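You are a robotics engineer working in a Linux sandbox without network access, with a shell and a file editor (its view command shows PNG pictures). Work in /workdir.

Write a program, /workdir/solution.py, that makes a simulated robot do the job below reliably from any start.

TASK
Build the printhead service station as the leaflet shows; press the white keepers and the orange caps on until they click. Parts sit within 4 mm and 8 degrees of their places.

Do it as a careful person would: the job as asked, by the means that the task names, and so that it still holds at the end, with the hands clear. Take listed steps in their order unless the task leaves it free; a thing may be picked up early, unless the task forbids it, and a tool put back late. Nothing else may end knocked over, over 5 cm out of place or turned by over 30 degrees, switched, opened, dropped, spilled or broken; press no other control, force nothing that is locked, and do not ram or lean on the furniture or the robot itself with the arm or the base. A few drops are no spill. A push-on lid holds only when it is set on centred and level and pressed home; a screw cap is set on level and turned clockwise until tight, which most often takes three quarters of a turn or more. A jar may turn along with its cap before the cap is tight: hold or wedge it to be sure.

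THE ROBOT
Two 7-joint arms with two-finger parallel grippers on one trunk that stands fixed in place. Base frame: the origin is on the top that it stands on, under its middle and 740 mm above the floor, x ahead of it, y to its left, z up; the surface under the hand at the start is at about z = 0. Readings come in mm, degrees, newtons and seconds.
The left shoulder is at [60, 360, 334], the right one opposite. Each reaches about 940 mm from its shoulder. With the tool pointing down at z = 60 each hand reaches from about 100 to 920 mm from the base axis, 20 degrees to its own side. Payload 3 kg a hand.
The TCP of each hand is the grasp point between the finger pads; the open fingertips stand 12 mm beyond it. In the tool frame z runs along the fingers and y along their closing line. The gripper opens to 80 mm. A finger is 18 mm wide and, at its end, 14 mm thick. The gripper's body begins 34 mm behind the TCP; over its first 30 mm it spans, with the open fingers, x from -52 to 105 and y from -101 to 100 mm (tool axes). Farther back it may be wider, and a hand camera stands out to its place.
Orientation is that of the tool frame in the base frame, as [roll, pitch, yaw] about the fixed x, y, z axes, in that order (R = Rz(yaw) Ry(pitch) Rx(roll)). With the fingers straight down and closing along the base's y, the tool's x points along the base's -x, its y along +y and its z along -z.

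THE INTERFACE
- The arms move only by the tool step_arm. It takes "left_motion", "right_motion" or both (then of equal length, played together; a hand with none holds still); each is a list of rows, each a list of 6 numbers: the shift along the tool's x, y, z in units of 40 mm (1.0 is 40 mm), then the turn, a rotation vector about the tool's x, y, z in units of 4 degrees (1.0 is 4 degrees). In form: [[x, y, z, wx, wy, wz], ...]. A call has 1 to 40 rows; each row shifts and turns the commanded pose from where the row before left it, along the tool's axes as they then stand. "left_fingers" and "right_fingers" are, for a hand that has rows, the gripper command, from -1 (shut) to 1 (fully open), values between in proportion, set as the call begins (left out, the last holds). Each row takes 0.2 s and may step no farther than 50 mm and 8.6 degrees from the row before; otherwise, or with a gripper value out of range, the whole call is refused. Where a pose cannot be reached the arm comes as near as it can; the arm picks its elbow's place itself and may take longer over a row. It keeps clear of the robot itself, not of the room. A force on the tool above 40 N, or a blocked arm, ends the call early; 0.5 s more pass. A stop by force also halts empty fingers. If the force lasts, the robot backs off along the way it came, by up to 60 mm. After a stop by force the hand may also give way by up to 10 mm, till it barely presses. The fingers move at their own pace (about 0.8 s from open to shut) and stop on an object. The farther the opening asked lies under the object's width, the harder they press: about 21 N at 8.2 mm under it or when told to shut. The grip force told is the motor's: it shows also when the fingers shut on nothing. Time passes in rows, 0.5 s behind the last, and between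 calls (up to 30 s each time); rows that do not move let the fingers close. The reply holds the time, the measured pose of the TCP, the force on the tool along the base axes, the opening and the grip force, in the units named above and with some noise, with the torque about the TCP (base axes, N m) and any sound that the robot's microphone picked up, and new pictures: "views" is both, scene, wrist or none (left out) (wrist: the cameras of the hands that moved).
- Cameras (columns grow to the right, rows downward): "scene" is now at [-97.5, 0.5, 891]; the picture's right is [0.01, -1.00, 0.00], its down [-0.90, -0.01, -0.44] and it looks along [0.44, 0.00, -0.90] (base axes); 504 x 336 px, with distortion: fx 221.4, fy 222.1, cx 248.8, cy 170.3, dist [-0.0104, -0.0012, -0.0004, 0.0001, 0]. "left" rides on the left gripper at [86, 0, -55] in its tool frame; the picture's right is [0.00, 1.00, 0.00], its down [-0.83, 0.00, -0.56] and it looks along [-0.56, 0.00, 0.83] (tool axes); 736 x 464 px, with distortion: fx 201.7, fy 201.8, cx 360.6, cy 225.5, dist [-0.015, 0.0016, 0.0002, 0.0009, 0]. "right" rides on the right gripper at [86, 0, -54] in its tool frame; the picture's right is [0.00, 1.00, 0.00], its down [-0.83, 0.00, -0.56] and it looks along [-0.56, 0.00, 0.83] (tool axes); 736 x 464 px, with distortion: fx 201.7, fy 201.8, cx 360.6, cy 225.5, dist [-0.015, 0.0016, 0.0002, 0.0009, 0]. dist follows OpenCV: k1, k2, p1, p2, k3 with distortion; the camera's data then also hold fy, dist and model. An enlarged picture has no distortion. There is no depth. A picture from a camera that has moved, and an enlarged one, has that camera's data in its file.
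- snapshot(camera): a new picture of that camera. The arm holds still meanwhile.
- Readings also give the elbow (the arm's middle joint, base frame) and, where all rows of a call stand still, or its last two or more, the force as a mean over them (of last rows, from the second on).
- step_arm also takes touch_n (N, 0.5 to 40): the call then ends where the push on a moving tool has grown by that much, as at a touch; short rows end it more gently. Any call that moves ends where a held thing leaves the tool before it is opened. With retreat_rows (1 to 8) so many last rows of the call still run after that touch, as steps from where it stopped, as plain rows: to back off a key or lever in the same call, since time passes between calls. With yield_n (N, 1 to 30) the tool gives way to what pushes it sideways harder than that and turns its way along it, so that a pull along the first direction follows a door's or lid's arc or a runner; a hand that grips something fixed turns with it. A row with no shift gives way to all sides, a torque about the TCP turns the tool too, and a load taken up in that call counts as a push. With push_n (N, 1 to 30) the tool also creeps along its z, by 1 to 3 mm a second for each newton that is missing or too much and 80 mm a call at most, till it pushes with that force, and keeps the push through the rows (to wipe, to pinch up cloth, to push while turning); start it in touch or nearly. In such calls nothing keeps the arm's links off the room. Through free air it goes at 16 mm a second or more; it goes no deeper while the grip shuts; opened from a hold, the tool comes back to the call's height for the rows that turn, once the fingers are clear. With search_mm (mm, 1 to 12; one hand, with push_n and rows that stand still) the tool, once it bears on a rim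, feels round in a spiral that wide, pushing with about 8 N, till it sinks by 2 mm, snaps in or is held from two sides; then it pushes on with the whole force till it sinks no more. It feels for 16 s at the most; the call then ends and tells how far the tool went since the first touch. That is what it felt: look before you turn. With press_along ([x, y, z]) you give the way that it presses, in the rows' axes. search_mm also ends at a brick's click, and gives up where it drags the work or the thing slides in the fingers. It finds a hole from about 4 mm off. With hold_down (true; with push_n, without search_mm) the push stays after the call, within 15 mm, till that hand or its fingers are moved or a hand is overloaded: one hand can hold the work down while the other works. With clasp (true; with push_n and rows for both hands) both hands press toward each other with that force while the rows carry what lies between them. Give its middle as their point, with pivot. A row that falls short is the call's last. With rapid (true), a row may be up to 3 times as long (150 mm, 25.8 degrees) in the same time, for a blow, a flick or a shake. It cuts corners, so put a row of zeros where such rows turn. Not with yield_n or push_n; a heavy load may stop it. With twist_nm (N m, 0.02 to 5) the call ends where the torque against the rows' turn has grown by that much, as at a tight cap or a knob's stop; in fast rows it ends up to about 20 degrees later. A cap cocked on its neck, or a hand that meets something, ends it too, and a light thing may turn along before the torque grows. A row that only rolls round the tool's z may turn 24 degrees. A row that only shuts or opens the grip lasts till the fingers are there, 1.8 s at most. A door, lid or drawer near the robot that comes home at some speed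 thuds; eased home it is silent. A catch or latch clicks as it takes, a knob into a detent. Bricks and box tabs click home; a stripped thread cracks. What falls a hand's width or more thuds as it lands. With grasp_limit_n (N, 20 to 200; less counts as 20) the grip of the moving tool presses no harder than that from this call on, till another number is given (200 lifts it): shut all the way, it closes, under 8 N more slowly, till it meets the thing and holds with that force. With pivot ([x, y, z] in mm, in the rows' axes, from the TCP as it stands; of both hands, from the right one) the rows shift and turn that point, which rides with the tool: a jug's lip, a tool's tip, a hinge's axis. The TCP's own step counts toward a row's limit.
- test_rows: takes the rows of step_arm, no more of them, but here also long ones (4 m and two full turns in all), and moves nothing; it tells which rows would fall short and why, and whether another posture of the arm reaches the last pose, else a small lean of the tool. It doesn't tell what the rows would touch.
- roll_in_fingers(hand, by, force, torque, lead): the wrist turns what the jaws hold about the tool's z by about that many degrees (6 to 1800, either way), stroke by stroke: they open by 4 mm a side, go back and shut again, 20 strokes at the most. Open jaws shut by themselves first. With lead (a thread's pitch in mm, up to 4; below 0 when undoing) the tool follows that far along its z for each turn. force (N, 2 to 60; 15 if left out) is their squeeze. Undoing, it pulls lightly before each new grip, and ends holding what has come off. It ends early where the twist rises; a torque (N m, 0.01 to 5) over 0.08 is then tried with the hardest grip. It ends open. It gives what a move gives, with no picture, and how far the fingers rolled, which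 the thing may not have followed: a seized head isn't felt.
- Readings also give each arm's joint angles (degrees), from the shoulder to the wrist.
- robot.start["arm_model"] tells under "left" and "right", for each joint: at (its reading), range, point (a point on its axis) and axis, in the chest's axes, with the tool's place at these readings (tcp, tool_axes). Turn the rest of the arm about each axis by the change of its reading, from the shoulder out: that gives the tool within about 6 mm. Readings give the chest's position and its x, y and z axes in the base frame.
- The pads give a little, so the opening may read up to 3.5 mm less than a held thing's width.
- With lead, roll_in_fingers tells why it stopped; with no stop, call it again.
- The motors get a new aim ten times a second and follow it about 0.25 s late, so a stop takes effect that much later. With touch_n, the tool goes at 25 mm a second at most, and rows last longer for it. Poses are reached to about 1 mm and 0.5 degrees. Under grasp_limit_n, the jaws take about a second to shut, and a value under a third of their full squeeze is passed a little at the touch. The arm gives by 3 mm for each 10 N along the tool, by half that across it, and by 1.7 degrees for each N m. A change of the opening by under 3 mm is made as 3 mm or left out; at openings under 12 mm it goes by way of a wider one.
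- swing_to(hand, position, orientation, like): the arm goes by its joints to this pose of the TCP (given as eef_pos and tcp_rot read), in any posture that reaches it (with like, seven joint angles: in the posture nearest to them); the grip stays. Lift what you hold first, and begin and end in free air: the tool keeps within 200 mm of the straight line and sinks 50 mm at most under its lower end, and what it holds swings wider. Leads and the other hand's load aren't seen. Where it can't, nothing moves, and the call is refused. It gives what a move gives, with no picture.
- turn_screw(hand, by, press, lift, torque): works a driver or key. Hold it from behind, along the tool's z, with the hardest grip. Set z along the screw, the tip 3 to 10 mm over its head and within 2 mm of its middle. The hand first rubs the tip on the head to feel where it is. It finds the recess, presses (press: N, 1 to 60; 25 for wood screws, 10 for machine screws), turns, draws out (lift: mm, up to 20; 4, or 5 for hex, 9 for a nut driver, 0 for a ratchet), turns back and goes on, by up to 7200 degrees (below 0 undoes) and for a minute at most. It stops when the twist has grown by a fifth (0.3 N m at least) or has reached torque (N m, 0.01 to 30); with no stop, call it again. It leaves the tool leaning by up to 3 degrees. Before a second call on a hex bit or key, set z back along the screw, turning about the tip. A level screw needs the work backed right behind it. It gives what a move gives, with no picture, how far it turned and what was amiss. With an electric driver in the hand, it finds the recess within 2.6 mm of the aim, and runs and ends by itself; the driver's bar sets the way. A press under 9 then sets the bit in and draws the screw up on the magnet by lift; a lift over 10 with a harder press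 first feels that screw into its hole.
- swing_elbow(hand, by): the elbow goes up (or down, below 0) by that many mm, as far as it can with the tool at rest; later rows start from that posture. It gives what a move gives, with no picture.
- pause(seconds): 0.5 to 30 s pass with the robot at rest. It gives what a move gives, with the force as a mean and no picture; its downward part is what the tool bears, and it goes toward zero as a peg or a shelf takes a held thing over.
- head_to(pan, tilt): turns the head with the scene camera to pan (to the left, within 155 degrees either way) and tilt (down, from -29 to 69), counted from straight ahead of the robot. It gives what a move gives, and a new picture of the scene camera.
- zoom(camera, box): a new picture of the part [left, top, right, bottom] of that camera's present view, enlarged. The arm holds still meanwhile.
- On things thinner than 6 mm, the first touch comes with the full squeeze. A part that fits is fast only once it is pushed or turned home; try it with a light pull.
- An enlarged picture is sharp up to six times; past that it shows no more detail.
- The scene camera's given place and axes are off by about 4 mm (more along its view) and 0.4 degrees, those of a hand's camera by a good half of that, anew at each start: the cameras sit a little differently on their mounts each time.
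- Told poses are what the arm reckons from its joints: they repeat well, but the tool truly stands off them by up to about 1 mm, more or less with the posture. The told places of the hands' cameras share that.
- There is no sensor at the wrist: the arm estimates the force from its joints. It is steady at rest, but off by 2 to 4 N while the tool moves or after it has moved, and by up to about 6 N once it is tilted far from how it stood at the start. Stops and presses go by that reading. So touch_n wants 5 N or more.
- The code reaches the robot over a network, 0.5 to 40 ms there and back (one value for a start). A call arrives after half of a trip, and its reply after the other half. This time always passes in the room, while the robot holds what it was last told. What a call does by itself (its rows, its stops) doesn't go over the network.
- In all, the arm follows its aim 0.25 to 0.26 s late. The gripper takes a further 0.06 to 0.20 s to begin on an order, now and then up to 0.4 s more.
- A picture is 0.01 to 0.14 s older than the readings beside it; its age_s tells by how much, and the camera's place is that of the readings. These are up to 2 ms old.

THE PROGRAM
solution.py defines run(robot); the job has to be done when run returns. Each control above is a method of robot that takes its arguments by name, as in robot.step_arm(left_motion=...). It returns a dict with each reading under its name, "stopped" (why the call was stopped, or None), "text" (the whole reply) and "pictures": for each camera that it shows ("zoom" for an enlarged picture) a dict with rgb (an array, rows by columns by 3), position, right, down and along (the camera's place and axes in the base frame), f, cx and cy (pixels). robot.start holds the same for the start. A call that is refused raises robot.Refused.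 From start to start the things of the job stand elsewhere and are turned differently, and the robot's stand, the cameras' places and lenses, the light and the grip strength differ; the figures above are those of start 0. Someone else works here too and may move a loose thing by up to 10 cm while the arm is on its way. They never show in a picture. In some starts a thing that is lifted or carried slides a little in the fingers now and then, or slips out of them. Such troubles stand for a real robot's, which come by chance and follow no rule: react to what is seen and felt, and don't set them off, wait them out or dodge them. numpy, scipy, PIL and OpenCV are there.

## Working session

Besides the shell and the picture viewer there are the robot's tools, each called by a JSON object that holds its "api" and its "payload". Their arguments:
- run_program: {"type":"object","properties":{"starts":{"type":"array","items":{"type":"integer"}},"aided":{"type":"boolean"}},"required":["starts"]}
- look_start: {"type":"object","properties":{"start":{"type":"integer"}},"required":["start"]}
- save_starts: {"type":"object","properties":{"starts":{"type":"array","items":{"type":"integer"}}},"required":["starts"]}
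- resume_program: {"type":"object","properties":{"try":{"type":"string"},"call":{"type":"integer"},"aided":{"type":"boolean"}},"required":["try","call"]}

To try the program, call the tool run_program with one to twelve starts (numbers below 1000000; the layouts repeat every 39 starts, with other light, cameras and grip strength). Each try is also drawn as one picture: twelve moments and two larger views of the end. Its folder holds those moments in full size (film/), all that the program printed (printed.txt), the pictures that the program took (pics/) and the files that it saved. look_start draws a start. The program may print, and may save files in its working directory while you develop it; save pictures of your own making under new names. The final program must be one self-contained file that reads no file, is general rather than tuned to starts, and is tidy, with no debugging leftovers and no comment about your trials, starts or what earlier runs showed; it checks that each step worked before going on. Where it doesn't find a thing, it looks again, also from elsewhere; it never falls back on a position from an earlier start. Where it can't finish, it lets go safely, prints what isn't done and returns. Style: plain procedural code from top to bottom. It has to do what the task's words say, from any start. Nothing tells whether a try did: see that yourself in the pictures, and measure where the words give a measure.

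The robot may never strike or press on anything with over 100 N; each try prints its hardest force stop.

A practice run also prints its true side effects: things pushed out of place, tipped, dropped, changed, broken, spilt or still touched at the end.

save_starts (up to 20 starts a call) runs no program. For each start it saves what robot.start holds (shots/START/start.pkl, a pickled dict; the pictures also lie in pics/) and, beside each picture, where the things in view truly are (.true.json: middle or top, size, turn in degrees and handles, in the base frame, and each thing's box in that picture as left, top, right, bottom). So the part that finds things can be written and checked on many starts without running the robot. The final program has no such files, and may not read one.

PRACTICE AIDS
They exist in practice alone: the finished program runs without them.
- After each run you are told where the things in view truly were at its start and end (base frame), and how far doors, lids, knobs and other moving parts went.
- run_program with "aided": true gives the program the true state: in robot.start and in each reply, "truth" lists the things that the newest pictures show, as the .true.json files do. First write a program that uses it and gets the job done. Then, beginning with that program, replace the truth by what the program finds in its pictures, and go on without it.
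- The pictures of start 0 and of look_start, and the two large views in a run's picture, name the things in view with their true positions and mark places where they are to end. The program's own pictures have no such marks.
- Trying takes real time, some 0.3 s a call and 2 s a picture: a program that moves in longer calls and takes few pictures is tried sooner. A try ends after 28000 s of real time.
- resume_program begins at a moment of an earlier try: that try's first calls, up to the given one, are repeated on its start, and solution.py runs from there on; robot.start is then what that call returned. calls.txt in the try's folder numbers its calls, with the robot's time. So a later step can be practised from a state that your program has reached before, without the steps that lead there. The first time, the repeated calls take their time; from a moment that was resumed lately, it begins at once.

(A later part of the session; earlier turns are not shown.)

View /workdir/tmp/a.png

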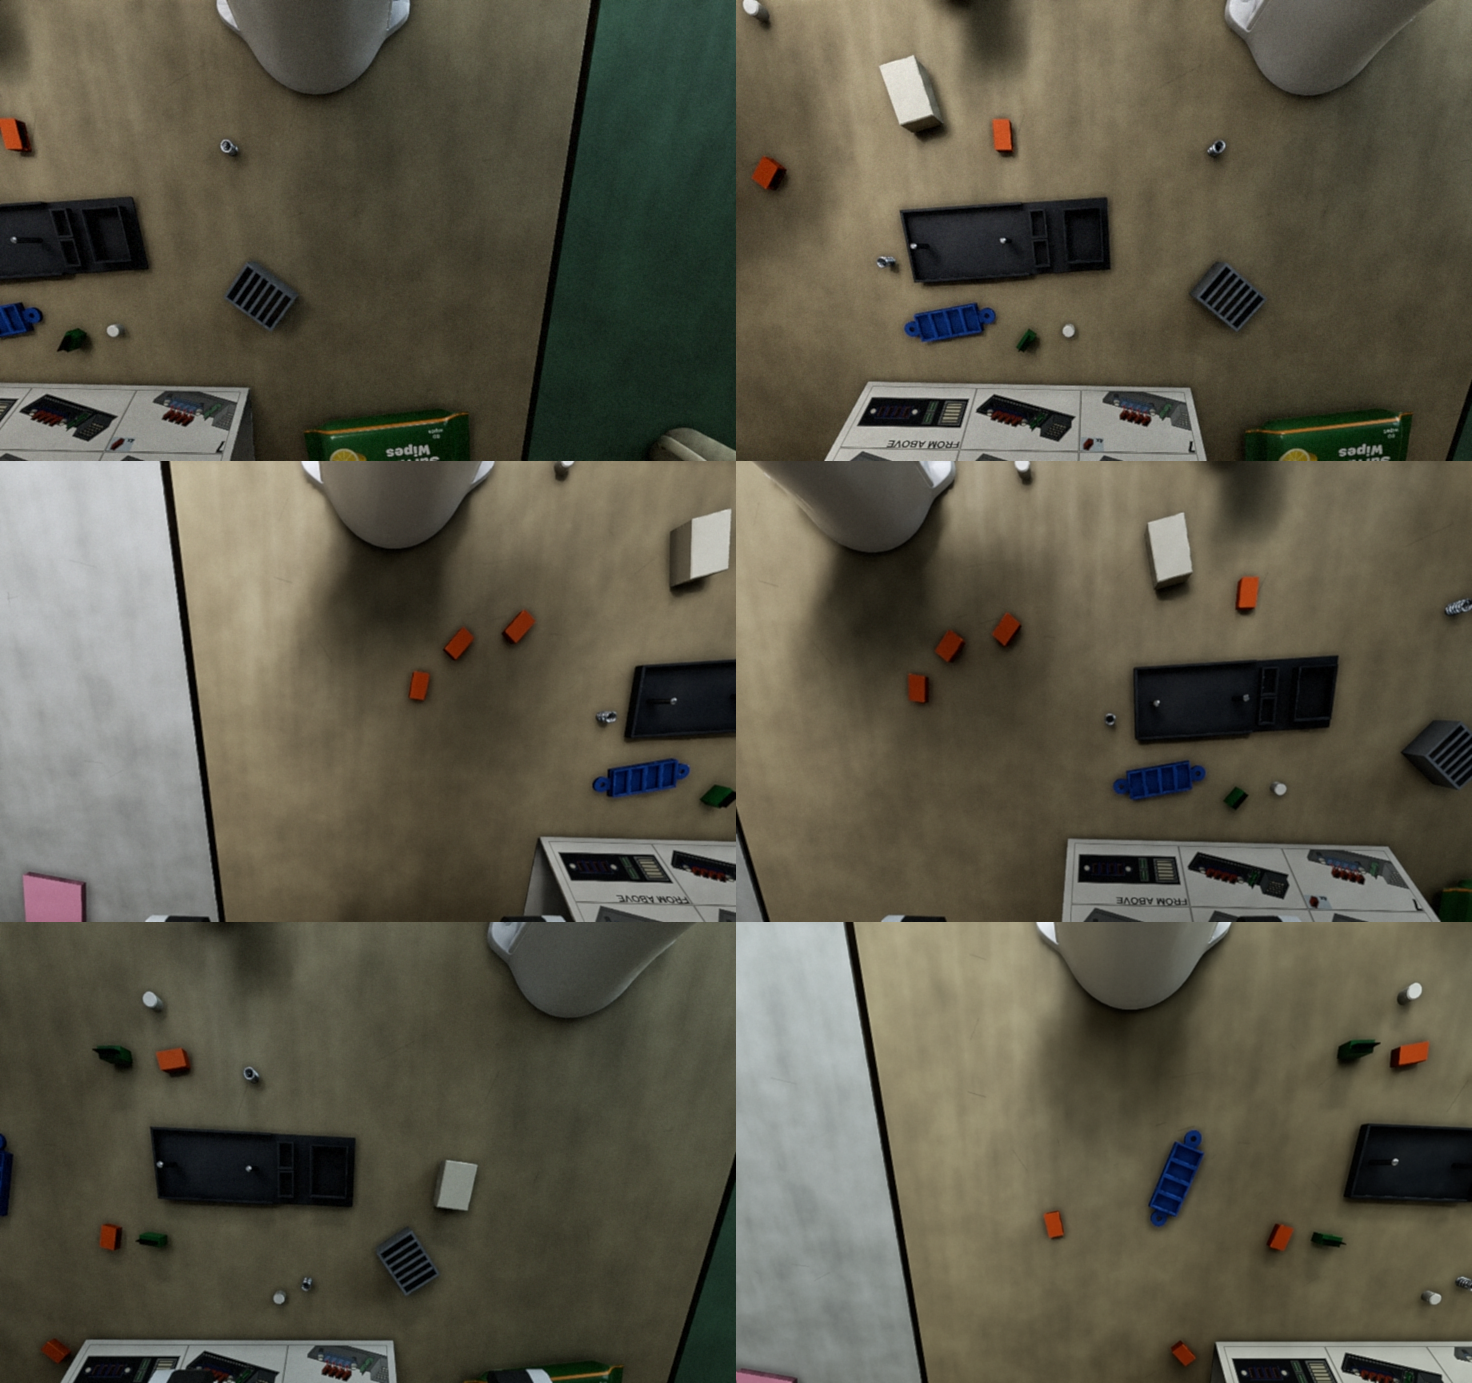

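```bash
cd /workdir; ls; cat src/a_geom.py; cat src/c_edges.py
```

```text
__pycache__
ba.py
ba2.py
dev_shapes.py
fingcal.py
mont.py
ortho.py
pics
runs
shots
solution.py
src
start0
tmp
xl.py
import itertools

import cv2
import numpy as np
from scipy.spatial import ConvexHull
from scipy.spatial.transform import Rotation

# ---------------------------------------------------------------- poses (4 x 4, mm and degrees)


def shift(x=0.0, y=0.0, z=0.0):
    pose = np.eye(4)
    pose[:3, 3] = x, y, z
    return pose


def spin(x=0.0, y=0.0, z=0.0):
    pose = np.eye(4)
    pose[:3, :3] = cv2.Rodrigues(np.radians([x, y, z]))[0]
    return pose


def inverse(pose):
    return np.linalg.inv(pose)


def apply(pose, points):
    return np.asarray(points, float) @ pose[:3, :3].T + pose[:3, 3]


def turn_of(pose):
    return np.degrees(Rotation.from_matrix(pose[:3, :3]).as_rotvec())


def nudged(pose, step):
    """The pose shifted by step[:3] and turned about its own origin by step[3:], in the outer axes."""
    result = spin(*step[3:]) @ pose
    result[:3, 3] = pose[:3, 3] + step[:3]
    return result


def step_between(first, second):
    return np.r_[second[:3, 3] - first[:3, 3], turn_of(second @ inverse(first))]


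def unit(vectors):
    return vectors / np.maximum(np.linalg.norm(vectors, axis=-1, keepdims=True), 1e-9)


# ---------------------------------------------------------------- shapes, made of convex solids


def layers(*rectangles, at=(0, 0)):
    """Corners of a solid through level rectangles, each given as (length, width, height)."""
    return [(at[0] + i * length / 2, at[1] + j * width / 2, z)
            for length, width, z in rectangles for i in (-1, 1) for j in (-1, 1)]


def discs(*circles, at=(0, 0)):
    """Corners of a round solid through level circles, each given as (radius, height)."""
    return [(at[0] + r * np.cos(a), at[1] + r * np.sin(a), z)
            for r, z in circles for a in np.radians(np.arange(0, 360, 15))]


def walls(length, width, thick, low, high, chamfer, at=(0, 0)):
    """Four mitred walls round an opening, chamfered at the mouth."""
    profile = [(0, low), (thick, low), (thick, high), (chamfer, high), (0, high - chamfer)]
    corners = [(-1, -1), (1, -1), (1, 1), (-1, 1), (-1, -1)]
    return [[(at[0] + i * (length / 2 + out), at[1] + j * (width / 2 + out), z) for i, j in ends for out, z in profile]
            for ends in zip(corners, corners[1:])]


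def ring(inner, outer, low, high, at=(0, 0)):
    angles = np.radians(np.arange(0, 361, 20))
    return [[(at[0] + r * np.cos(a), at[1] + r * np.sin(a), z) for a in ends for r in (inner, outer) for z in (low, high)]
            for ends in zip(angles, angles[1:])]


def make_shape(solids):
    points, planes, starts, edges, normals = [], [], [], [], []
    for corners in solids:
        hull = ConvexHull(np.array(corners, float))
        faces, face_of = np.unique(hull.equations.round(4) + 0.0, axis=0, return_inverse=True)
        for triangle, others in enumerate(hull.neighbors):
            for k, other in enumerate(others):
                if triangle < other and face_of[triangle] != face_of[other]:
                    edges.append(np.delete(hull.simplices[triangle], k) + len(points))
                    normals.append(hull.equations[[triangle, other], :3])
        starts.append(len(planes))
        planes.extend(faces)
        points.extend(corners)
    return dict(solids=[np.array(s, float) for s in solids], points=np.array(points, float), planes=np.array(planes),
                starts=np.array(starts), edges=np.array(edges), normals=np.array(normals))


def cast(shape, pose, origin, rays):
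    """How far each ray runs before it meets the shape (inf if it misses), and the face's normal there."""
    planes, starts = shape["planes"].astype(np.float32), shape["starts"]
    slope = (rays @ pose[:3, :3]).astype(np.float32) @ planes[:, :3].T
    slope[slope == 0] = 1e-9
    run = -(planes[:, :3] @ apply(inverse(pose), origin) + planes[:, 3]).astype(np.float32) / slope
    entering = np.where(slope < 0, run, -np.inf)
    enter = np.maximum.reduceat(entering, starts, axis=1)
    leave = np.minimum.reduceat(np.where(slope > 0, run, np.inf), starts, axis=1)
    depth = np.where((enter < leave) & (enter > 0), enter, np.inf).min(axis=1)
    return depth, planes[np.argmax(entering == depth[:, None], axis=1), :3]


# ---------------------------------------------------------------- fitting shapes to the edges in pictures


def project(view, points):
    seen = apply(inverse(view["eye"]), points)
    return view["f"] * seen[..., :2] / np.maximum(seen[..., 2:], 1.0) + view["centre"]


def rays_through(view, pixels):
    flat = (np.asarray(pixels, float) - view["centre"]) / view["f"]
    return unit(np.concatenate([flat, np.ones_like(flat[..., :1])], axis=-1) @ view["eye"][:3, :3].T)


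def on_level(view, pixels, height):
    rays, eye = rays_through(view, pixels), view["eye"][:3, 3]
    return eye + rays * (height - eye[2]) / np.minimum(rays[..., 2:], -1e-3)


def in_picture(view, pixels, border):
    rows, columns = view["rgb"].shape[:2]
    return ((pixels >= border) & (pixels <= np.array([columns, rows]) - 1 - border)).all(axis=-1)


def across(view, points, directions):
    along = unit(project(view, points + 0.01 * unit(directions)) - project(view, points))
    return along[:, ::-1] * [1, -1]


def visible_edges(view, shape, pose, others=()):
    """Points on the edges of the shape that show in the view, with their directions and whether they are outline."""
    eye = view["eye"][:3, 3]
    ends = shape["points"][shape["edges"]]
    facing = np.einsum("eij,ej->ei", shape["normals"], apply(inverse(pose), eye) - ends[:, 0]) > 0
    sharp = np.einsum("ej,ej->e", shape["normals"][:, 0], shape["normals"][:, 1]) < 0.9
    chosen = np.flatnonzero((facing[:, 0] != facing[:, 1]) | (facing[:, 0] & sharp))
    length = np.linalg.norm(np.diff(project(view, apply(pose, ends[chosen])), axis=1)[:, 0], axis=1)
    counts = np.clip(np.ceil(length / 7), 1, 150).astype(int)
    edge = np.repeat(chosen, counts)
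    part = np.concatenate([(np.arange(n) + 0.5) / n for n in counts])
    directions = ends[edge, 1] - ends[edge, 0]
    points = ends[edge, 0] + part[:, None] * directions
    keep = in_picture(view, project(view, apply(pose, points)), 4)
    edge, part, points, directions = edge[keep], part[keep], points[keep], directions[keep]
    placed = apply(pose, points)
    pixels, normals = project(view, placed), across(view, placed, directions @ pose[:3, :3].T)
    distance = np.linalg.norm(placed - eye, axis=1)
    (near, near_normal), (far, far_normal) = (cast(shape, pose, eye, rays_through(view, pixels + side * normals))
                                              for side in (-0.3, 0.3))
    outline = np.isinf(near) | np.isinf(far)
    folded = np.einsum("ij,ij->i", near_normal, far_normal) < 0.9
    slack = 0.3 + 2 * distance / view["f"]
    keep = (np.minimum(near, far) > distance - slack) & (outline | folded | (np.maximum(near, far) > distance + 2 * slack))
    for other, other_pose in others:
        keep &= cast(other, other_pose, eye, unit(placed - eye))[0] > distance - 0.2
    directions[np.isinf(near)] *= -1
    return dict(points=points[keep], directions=directions[keep], outline=outline[keep], edge=edge[keep], part=part[keep])


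def sample(image, pixels):
    pixels = pixels.astype(np.float32)
    return cv2.remap(image, pixels[..., 0], pixels[..., 1], cv2.INTER_LINEAR, borderMode=cv2.BORDER_REPLICATE)


def edge_candidates(view, pixels, normals, reach):
    """Offsets and clearness (0 to 1) of the picture's edges along each normal."""
    offsets = np.arange(-reach - 2.0, reach + 3.0)
    line = pixels[:, None] + offsets[None, :, None] * normals[:, None]
    tangent = (normals[:, ::-1] * [1, -1])[:, None]
    profile = sum(sample(view["tone"], line + k * tangent) for k in (-2, 0, 2)) / 3
    slope = np.linalg.norm(profile[:, 2:] - profile[:, :-2], axis=2)
    before, middle, after = slope[:, :-2], slope[:, 1:-1], slope[:, 2:]
    bend = np.minimum(before - 2 * middle + after, -1e-6)
    clear = np.where((middle > before) & (middle >= after), middle ** 3 / (middle ** 3 + EDGE_STEP ** 3), 0.0)
    return offsets[2:-2] + np.clip(0.5 * (before - after) / bend, -1, 1), clear * np.sqrt(np.minimum(middle / (4 * EDGE_STEP), 1))


EDGE_STEP = 0.35
```

```bash
cd /workdir; cat xl.py; cat dev_shapes.py; cat solution.py; cat mont.py
```

```text
import numpy as np, pickle
from scipy.spatial.transform import Rotation as Rot
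class X:
    def __init__(s, robot):
        s.robot=robot; s.r=robot.start; s.log=[]
    def pose(s,h):
        return np.array(s.r[h+'_eef_pos'],float), Rot.from_euler('xyz',s.r[h+'_tcp_rot'],degrees=True).as_matrix()
    def rows(s,h,p1,R1,mm=40,deg=8):
        p0,R0=s.pose(h); p1=np.array(p1,float)
        w=Rot.from_matrix(R0.T@R1).as_rotvec()
        n=int(max(1,np.ceil(np.linalg.norm(p1-p0)/mm),np.ceil(np.degrees(np.linalg.norm(w))/deg)))
        out=[]
        for i in range(n):
            R=R0@Rot.from_rotvec(w*i/n).as_matrix()
            out.append(list(R.T@(p1-p0)/n/40)+list(np.degrees(w)/n/4))
        return [[float(v) for v in r] for r in out]
    def go(s,h,p,R,mm=40,deg=8,f=None,say=True,**k):
        rows=s.rows(h,p,R,mm,deg)
        while rows:
            a={h+'_motion':rows[:40]}; rows=rows[40:]
            if f is not None: a[h+'_fingers']=f
            s.r=s.robot.step_arm(**a,**k)
            if s.r['stopped']: break
        q,Q=s.pose(h)
        if say: print(h,'go',np.round(p,1),'err',np.round(q-p,2),np.round(np.degrees(Rot.from_matrix(R.T@Q).as_rotvec()),2),'F',s.r[h+'_force'],'w',s.r[h+'_width'],'q',s.r[h+'_joint angles'],'t',s.r['time_s'],s.r['stopped'])
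        return s.r
    def grip(s,h,w,n=4,**k):
        s.r=s.robot.step_arm(**{h+'_motion':[[0]*6]*n,h+'_fingers':float(np.clip(w/40-1,-1,1))},**k)
        print(h,'grip',w,'->',s.r[h+'_width'],s.r[h+'_finger_force'],'F',s.r[h+'_force'],'t',s.r['time_s'],s.r['stopped'])
        return s.r
    def keep(s,pic,h,tag):
        d=dict(pic); d['tag']=tag; d['hand']=h; d['pose']=s.pose(h) if h!='scene' else None; d['width']=s.r.get(h+'_width'); s.log.append(d); return d
    def snap(s,h,tag=''):
        r=s.robot.snapshot(camera=h); return s.keep(r['pictures'][h],h,tag)
    def zoom_at(s,h,P,z,tag=''):
        p,R=s.pose(h)
        c=p+R@np.array([85.5,0,-54.3]); a=np.radians(34.2)
        right=R@[0,1,0]; down=R@[-np.cos(a),0,-np.sin(a)]; al=R@[-np.sin(a),0,np.cos(a)]
        d=np.array(P)-c; u=360.6+201.7*(d@right)/(d@al); v=225.5+201.7*(d@down)/(d@al)
        W,H=736/z,464/z
        u=np.clip(u,W/2,736-W/2); v=np.clip(v,H/2,464-H/2)
        r=s.robot.zoom(camera=h,box=[float(u-W/2),float(v-H/2),float(u+W/2),float(v+H/2)])
        return s.keep(r['pictures']['zoom'],h,tag)
    def save(s,name='log.pkl'):
        pickle.dump(s.log,open(name,'wb'))
def down(yaw,tilt=0):
    # yaw: heading of the tool's x (camera side); tilt>0 lifts the camera side
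    return (Rot.from_euler('z',yaw,degrees=True)*Rot.from_euler('x',180,degrees=True)*Rot.from_euler('y',tilt,degrees=True)).as_matrix()
def dirv(yaw): return np.array([np.cos(np.radians(yaw)),np.sin(np.radians(yaw)),0])
exec(open('/workdir/src/a_geom.py').read()); exec(open('/workdir/src/c_edges.py').read())
def box(x0,x1,y0,y1,z0,z1): return list(itertools.product((x0,x1),(y0,y1),(z0,z1)))
PAR=dict(
 chassis=dict(L=232,W=80,pb=2.6,pl=5.6,rx=-20,rh=14.6,rt=3,wx=-86,wl=36.8,ww=52.8,wt=3,wh=20,wc=1.5,px=-36,py=16,pl2=12.6,pw=24.6,pt=3,ph=15,pc=1.2,p0=0,p1=96,pr=3,pr2=1.8,pz=42,pz2=40.5),
 pad=dict(L=36,W=52,H=28,c=1.2,cb=1.2), hood=dict(l=44,w=60,t=2.5,H=34,bp=10,bw=2.6,bh=3),
 wiper=dict(L=12,W=24,h=22,cb=1,b0=3,b1=1.3,bw=22.3,H=31),
 sled=dict(L=78,W=36,h=5,p=18.6,l=13.6,w=28.6,t=2.4,H=11,c=1,ex=48,er=9.3,hr=3.4,eh=5.5),
 cap=dict(L=13,W=28,H=18,c=1), keeper=dict(r=7,H=14,c=1.2,cz=1.2), spring=dict(r=6,H=20,c=0.5))
def solids(kind,p):
    g=type('P',(),p)
    if kind=='chassis':
        S=[layers((g.L,g.W,g.pb),(g.L,g.W,g.pl)),box(g.rx,g.L/2,-g.W/2,-g.W/2+g.rt,g.pl,g.rh),box(g.rx,g.L/2,g.W/2-g.rt,g.W/2,g.pl,g.rh),box(g.L/2-g.rt,g.L/2,-g.W/2+g.rt,g.W/2-g.rt,g.pl,g.rh)]
        S+=walls(g.wl,g.ww,g.wt,g.pl,g.wh,g.wc,(g.wx,0))
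        for s in (-1,1): S+=walls(g.pl2,g.pw,g.pt,g.pl,g.ph,g.pc,(g.px,s*g.py))
        for x in (g.p0,g.p1): S.append(discs((g.pr,g.pl),(g.pr,g.pz2),(g.pr2,g.pz),at=(x,0)))
        return S
    if kind=='pad': return [layers((g.L-2*g.cb,g.W-2*g.cb,0),(g.L,g.W,g.cb),(g.L,g.W,g.H-g.c),(g.L-2*g.c,g.W-2*g.c,g.H))]
    if kind=='hood': return walls(g.l,g.w,g.t,0,g.H,0.01)+[layers((g.l,g.bw,g.H-g.bh),(g.l,g.bw,g.H),at=(0,k*g.bp)) for k in range(-2,3)]
    if kind=='wiper': return [layers((g.L-2*g.cb,g.W-2*g.cb,0),(g.L,g.W,g.cb),(g.L,g.W,g.h)),layers((g.b0,g.bw,g.h),(g.b1,g.bw,g.H))]
    if kind=='sled':
        S=[layers((g.L,g.W,0),(g.L,g.W,g.h))]
        for k in (-1.5,-.5,.5,1.5): S+=walls(g.l,g.w,g.t,g.h,g.H,g.c,(k*g.p,0))
        for s in (-1,1): S+=ring(g.hr,g.er,0,g.eh,(s*g.ex,0))
        return S
    if kind=='cap': return [layers((g.L-2*g.c,g.W-2*g.c,0),(g.L,g.W,g.c),(g.L,g.W,g.H))]
    if kind=='keeper': return [discs((g.r,0),(g.r,g.H-g.cz),(g.r-g.c,g.H))]
    if kind=='spring': return [discs((g.r-g.c,0),(g.r,g.c),(g.r,g.H-g.c),(g.r-g.c,g.H))]
C0=np.eye(4); C0[:3,:3]=Rotation.from_euler('xyz',[-34.23,0,90],degrees=True).as_matrix(); C0[:3,3]=[85.55,0,-54.2]
def hand_shape(w):
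    S=[layers((50,210,-35),(50,210,-100))]
    for s in (-1,1):
        S.append([(x,s*(w/2+y),z) for x in (-9.3,9.3) for y in (-0.6,15) for z in (-7,12)])
        S.append([(x,s*(w/2+y),z) for x in (-11.5,11.5) for y,z in ((7,-6),(16.5,-6),(13,-19),(27,-24),(9,-24),(9,-40),(27,-40))])
    return make_shape(S)
def mkview(d,o):
    E=np.eye(4); E[:3,:3]=Rotation.from_matrix(np.stack([d['right'],d['down'],d['along']],1)).as_matrix(); E[:3,3]=d['position']
    T=E@inverse(C0)
    T[:3,3]=(T[:3,3]+d['pose'][0])/2
    return dict(rgb=d['rgb'],tone=cv2.GaussianBlur(np.sqrt(d['rgb'].astype(np.float32)+4),(0,0),0.9),tool=T,eye=T@nudged(C0,o),f=d['f'],centre=np.array([d['cx'],d['cy']]),width=d['width'],hand=d['hand'],tag=d['tag'])
def overlay(view,items,gamma=0.5):
    im=(255*(view['rgb']/255.)**gamma).astype(np.uint8).copy()
    for P,out in items:
        for q,o in zip(project(view,P),out): cv2.circle(im,(int(round(q[0])),int(round(q[1]))),1,(0,255,255) if o else (255,0,255),-1)
    return im
import sys; sys.path.insert(0,'/workdir')
from xl import *
def run(robot):
    x=X(robot); T={t['name']:t for t in robot.start['truth']}
    ch=T['station chassis']; c=np.array(ch['centre'])*[1,1,0]; ax=dirv(ch['yaw'])
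    pickle.dump(robot.start['truth'],open('truth.pkl','wb'))
    rng=np.random.default_rng(1)
    for h,s in (('left',1),('right',-1)):
        x.go(h,[330,s*450,330],down(180),say=False)
    for h,s in (('left',1),('right',-1)):
        for y in (400,130):
            x.go(h,[350,s*y,370],down(180,17),say=False)
            r=robot.zoom(camera=h,box=[168,32,568,284]); x.keep(r['pictures']['zoom'],h,'survey')
        x.go(h,[370,s*330,130],down(180),say=False)
        x.go(h,[400,s*350,90],down(180,25),say=False)
        p,R=x.pose(h)
        for k in (-1,1): x.zoom_at(h,p+R@[0,k*48,-3],5,f'fing80_{k}')
        x.grip(h,30,6); x.zoom_at(h,p+R@[0,0,-3],4,'fing30'); x.grip(h,80,6)
        x.go(h,[370,s*330,130],down(180),say=False)
        base=180-s*40
        for dy,tilt,off,z,zoom in ((0,0,0,150,1.6),(0,0,-60,60,3),(0,0,0,65,3),(0,0,90,65,3),(-70,0,40,75,2.5),(-70,25,-40,110,2.2),(70,-12,-50,90,2.5),(70,0,60,65,3),(0,30,0,130,1.8)):
            P=c+ax*off; R=down(base+dy,tilt)
            x.go(h,P+[0,0,z]-dirv(base+dy)*(10+tilt),R)
            x.zoom_at(h,P+[0,0,15],zoom,'chassis')
        x.go(h,x.pose(h)[0]+[0,0,100],down(base),say=False)
        x.go(h,[330,s*450,330],down(180),say=False)
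    x.save()
import sys, numpy as np
from PIL import Image
def mont(files, out, cols=2, scale=1.0):
    ims=[Image.open(f).convert('RGB') if isinstance(f,str) else Image.fromarray(f) for f in files]
    if scale!=1: ims=[i.resize((int(i.width*scale),int(i.height*scale)),Image.LANCZOS) for i in ims]
    w=max(i.width for i in ims); h=max(i.height for i in ims)
    rows=(len(ims)+cols-1)//cols
    M=Image.new('RGB',(w*cols,h*rows))
    for k,i in enumerate(ims): M.paste(i,((k%cols)*w,(k//cols)*h))
    M.save(out)
if __name__=='__main__':
    mont(sys.argv[4:],sys.argv[1],int(sys.argv[2]),float(sys.argv[3]))
```

```bash
cd /workdir; ls runs runs/007_start2 start0/pics shots/0; cat ba2.py; cat ba.py | head -120
```

```text
runs:
002_start0
004_start0
005_start0
006_start0
007_start13
007_start14
007_start2
007_start5

runs/007_start2:
calls.txt
film
film.png
log.pkl
pics
printed.txt
solution.py
truth.pkl

shots/0:
pics
start.pkl

start0/pics:
000_left.json
000_left.png
000_right.json
000_right.png
000_scene.json
000_scene.png
from ba import *
x,iF,ig,S=pickle.load(open('tmp/ba.pkl','rb')); F2=x[iF].reshape(-1,3)
for k in names: print(k,F2[idx[k]],end='; ')
print()
def calib(V):
    b=BA(); io=b.add(np.zeros(6),[2.5]*3+[.25]*3); jF=b.add(F2,1e-3)
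    b.terms=[finger_term(v,io,jF) for v in V]
    b.step(60,[40,30,20,14,10,7,5]); b.step(10,[5,3,2,1,1]); return b.x[io]
for (s,h),(io,ip,iv) in S.items():
    L=pickle.load(open(f'runs/007_start{s}/log.pkl','rb'))
    o=calib([mkview(d,np.zeros(6)) for d in L if d['hand']==h and d['tag'].startswith('fing80')])
    A=nudged(C0,o)@inverse(nudged(C0,x[io])); print(s,h,'at tcp',apply(A,[0,0,0]),'at 50 below',apply(A,[0,0,50])-[0,0,50],turn_of(A))
L=pickle.load(open('runs/006_start0/log.pkl','rb'))
O={h:calib([mkview(d,np.zeros(6)) for d in L if d['hand']==h and d['tag'].startswith('fing80')]) for h in ('left','right')}
A=[d for d in pickle.load(open('runs/004_start0/log.pkl','rb')) if 'dist' not in d]; Bb=[d for d in pickle.load(open('runs/005_start0/log.pkl','rb')) if 'dist' not in d]
lie=lambda x,y,yaw:shift(x,y,6.5)@spin(z=yaw)@spin(y=90)@shift(z=-9)
jobs=[('pad',shift(360,235)@spin(z=-148),Bb[2:4]),('wiper',shift(396,95)@spin(z=-56),Bb[4:6]),('hood',shift(94,150)@spin(z=-91),Bb[6:8]),('sled',shift(121,42)@spin(z=-107),Bb[8:10]),
 ('cap',lie(353,-88,136+180),[d for d in A if d['tag']=='cap']),('keeper',shift(407,-31),[d for d in A if d['tag']=='keeper']),('spring',shift(290,-167),[d for d in A if d['tag'].startswith('spring')])]
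ims=[]
for kind,T0,D in jobs:
    B=BA(); ig=B.add(list(PAR[kind].values()),0.5); ip=B.add(np.zeros(6),[1,1,.2,.05,.05,1]); V=[mkview(d,O[d['hand']]) for d in D]
    if 'H' in PAR[kind]: B.sig[ig[list(PAR[kind]).index('H')]]=.02
    for v in V: B.terms.append(part_term(v,B.add(O[v['hand']],1e-3),B.add(np.zeros(6),[.15]*3+[.04]*3),ip,T0,kind,ig))
    sig=B.sig.copy(); B.sig[ig]=1e-3; B.step(14,[8,6,4,3]); B.sig=sig; B.step(8,[4,3,2,2]); B.step(5,[2,1.5,1,1]);B.step(5,[2,1.5,1,1])
    print(kind,{k:round(v,2) for k,v in zip(PAR[kind],B.x[ig].tolist())},B.x[ip],[np.round(q[1:],2) for q in B.stat]); ims.append(V[-1 if kind=='sled' else 0]['ov'](B.x))
    if kind=='sled': ims.append(V[0]['ov'](B.x))
mont(ims,'tmp/a.png',2)
import pickle,sys
exec(open('/workdir/dev_shapes.py').read())
from mont import mont
np.set_printoptions(suppress=True,linewidth=170,precision=2)
names,FX,FE,O0=pickle.load(open('tmp/f1.pkl','rb')); idx={k:i for i,k in enumerate(names)}
class BA:
    def __init__(s): s.x=[];s.x0=[];s.sig=[];s.terms=[];s.lin=[]
    def add(s,v,sig,x0=None):
        v=np.atleast_1d(np.array(v,float)).ravel(); i=np.arange(len(s.x),len(s.x)+len(v)); s.x=np.r_[s.x,v]; s.x0=np.r_[s.x0,v if x0 is None else x0]; s.sig=np.r_[s.sig,np.broadcast_to(sig,v.shape)]; return i
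    def step(s,reach,sigmas):
        G=[]
        for mk in s.terms:
            r=mk(s.x)
            if r is None: continue
            view,ii,fun,n=r   # fun(x)->pixels
            uv=fun(s.x); J=[]
            for i in ii:
                x=s.x.copy(); x[i]+=1e-3; J.append(((fun(x)-uv)*n).sum(1)/1e-3)
            off,cl=edge_candidates(view,uv,n,reach); G.append((view,ii,np.array(J).T,off,cl))
        dx=np.zeros(len(s.x)); s.stat=[]
        for sg in sigmas:
            H=np.diag(1/s.sig**2); g=-(s.x-s.x0)/s.sig**2; s.stat=[]
            for ii,c,b,w in s.lin: H[np.ix_(ii,ii)]+=w*np.outer(c,c); g[ii]+=w*np.array(c)*(b-np.dot(c,s.x[ii]))
            for view,ii,J,off,cl in G:
                w=cl*np.exp(-0.5*((off-(J@dx[ii])[:,None])/sg)**2); W=w.sum(1); t=(w*off).sum(1)/np.maximum(W,1e-9); ww=W/(W+0.15)
                s.stat.append((view['tag'],len(W),ww.mean(),np.sqrt((ww*(t-J@dx[ii])**2).sum()/ww.sum())))
                ww=ww/max(sg,1)**2
                H[np.ix_(ii,ii)]+=J.T@(J*ww[:,None]); g[ii]+=J.T@(ww*t)
            dx=np.linalg.solve(H,g)
        s.x=s.x+dx; s.cov=np.linalg.inv(H)
def finger_term(v,io,iF):
    fr=np.linspace(0.05,0.95,14); a=[idx[e[0]] for e in FE]; b=[idx[e[1]] for e in FE]
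    def pts(x):
        X=x[iF].reshape(-1,3); P=(X[a][:,None]+fr[None,:,None]*(X[b]-X[a])[:,None]).reshape(-1,3); D=np.repeat(X[b]-X[a],len(fr),0)
        return np.concatenate([P*[1,s,1]+[0,s*v['width']/2,0] for s in (-1,1)]),np.concatenate([D*[1,s,1] for s in (-1,1)])
    def mk(x):
        vv=lambda x:dict(v,eye=nudged(C0,x[io]))
        P,D=pts(x); ok=in_picture(v,project(vv(x),P),5)
        return v,np.r_[io,iF],lambda x:project(vv(x),pts(x)[0][ok]),across(vv(x),P[ok],D[ok])
    return mk
def part_term(v,io,iv,ip,T0,kind,ig):
    keys=list(PAR[kind]); hs=hand_shape(v['width'])
    def mk(x):
        vv=lambda x:dict(v,eye=v['tool']@nudged(np.eye(4),x[iv])@nudged(C0,x[io]))
        sh=make_shape(solids(kind,dict(zip(keys,x[ig])))); T=nudged(T0,x[ip])
        e=visible_edges(vv(x),sh,T,[(hs,v['tool'])]); ed=sh['edges'][e['edge']]
        def pts(x):
            V=np.concatenate(solids(kind,dict(zip(keys,x[ig])))); return apply(nudged(T0,x[ip]),V[ed[:,0]]+e['part'][:,None]*(V[ed[:,1]]-V[ed[:,0]]))
        v['ov']=lambda x:overlay(vv(x),[(pts(x),e['outline'])])
        return v,np.r_[io,iv,ip,ig],lambda x:project(vv(x),pts(x)),across(vv(x),pts(x),e['directions']@T[:3,:3].T)
    return mk
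if __name__=='__main__':
    B=BA(); iF=B.add(FX,0.4); ig=B.add(list(PAR['chassis'].values()),0.7)
    B.sig[ig[0]]=B.sig[ig[1]]=0.3; B.sig[ig[list(PAR['chassis']).index('p0')]]=.3
    for e in FE:
        i=np.r_[iF[3*idx[e[0]]:][:3]]; j=iF[3*idx[e[1]]:][:3]
    B.sig[ig[list(PAR['chassis']).index('pz')]]=.002
    B.x0=B.x0.copy(); S={}; CV=[]
    for s in (2,5,13,14):
        L=pickle.load(open(f'runs/007_start{s}/log.pkl','rb')); ch=[t for t in pickle.load(open(f'runs/007_start{s}/truth.pkl','rb')) if t['name']=='station chassis'][0]
        T0=shift(*ch['centre'][:2])@spin(z=ch['yaw'])
        for h in ('left','right'):
            V=[mkview(d,np.zeros(6)) for d in L if d['hand']==h]
            b=BA(); io=b.add(np.zeros(6),[2.5]*3+[.25]*3); jF=b.add(FX,1e-3)
            b.terms=[finger_term(v,io,jF) for v in V if v['tag'].startswith('fing80')]
            b.step(60,[40,30,20,14,10,7,5]); b.step(10,[5,3,2,1,1]); 
            io=B.add(b.x[io],[2.5]*3+[.25]*3,np.zeros(6)); ip=B.add(np.zeros(6),[1,1,.5,.1,.1,.5]); S[s,h]=(io,ip,[])
            for v in V:
                if v['tag'].startswith('fing'): B.terms.append(finger_term(v,io,iF))
                elif v['tag']=='chassis':
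                    iv=B.add(np.zeros(6),[.25]*3+[.06]*3); S[s,h][2].append(iv); B.terms.append(part_term(v,io,iv,ip,T0,'chassis',ig)); CV.append(v)
    sig=B.sig.copy(); B.sig[iF]=1e-3; B.sig[ig]=1e-3
    B.step(14,[8,6,4,3]); B.sig[ig]=sig[ig]; B.step(8,[4,3,2,2]); B.step(6,[3,2,1.5,1]); B.sig=sig
    B.step(4,[1.5,1,1]); B.step(4,[1,1,.7]); B.step(4,[1,1,.7])
    print({k:round(v,2) for k,v in zip(PAR['chassis'],B.x[ig].tolist())})
    for k,(io,ip,iv) in S.items(): print(k,B.x[io],B.x[ip],'view rms',np.sqrt(np.mean([B.x[i]**2 for i in iv],0)))
    print('mean cam',np.mean([B.x[v[0]] for v in S.values()],0),'mean pose',np.mean([B.x[v[1]] for v in S.values()],0))
    print('finger shift',(B.x[iF].reshape(-1,3)-FX).mean(0))
    for t in ('fing80_1','fing30','chassis'): print(t,np.mean([q[1:] for q in B.stat if q[0]==t],0))
    pickle.dump((B.x,iF,ig,S),open('tmp/ba.pkl','wb'))
    mont([CV[i]['ov'](B.x) for i in (0,1,14,25)],'tmp/a.png',2)
```

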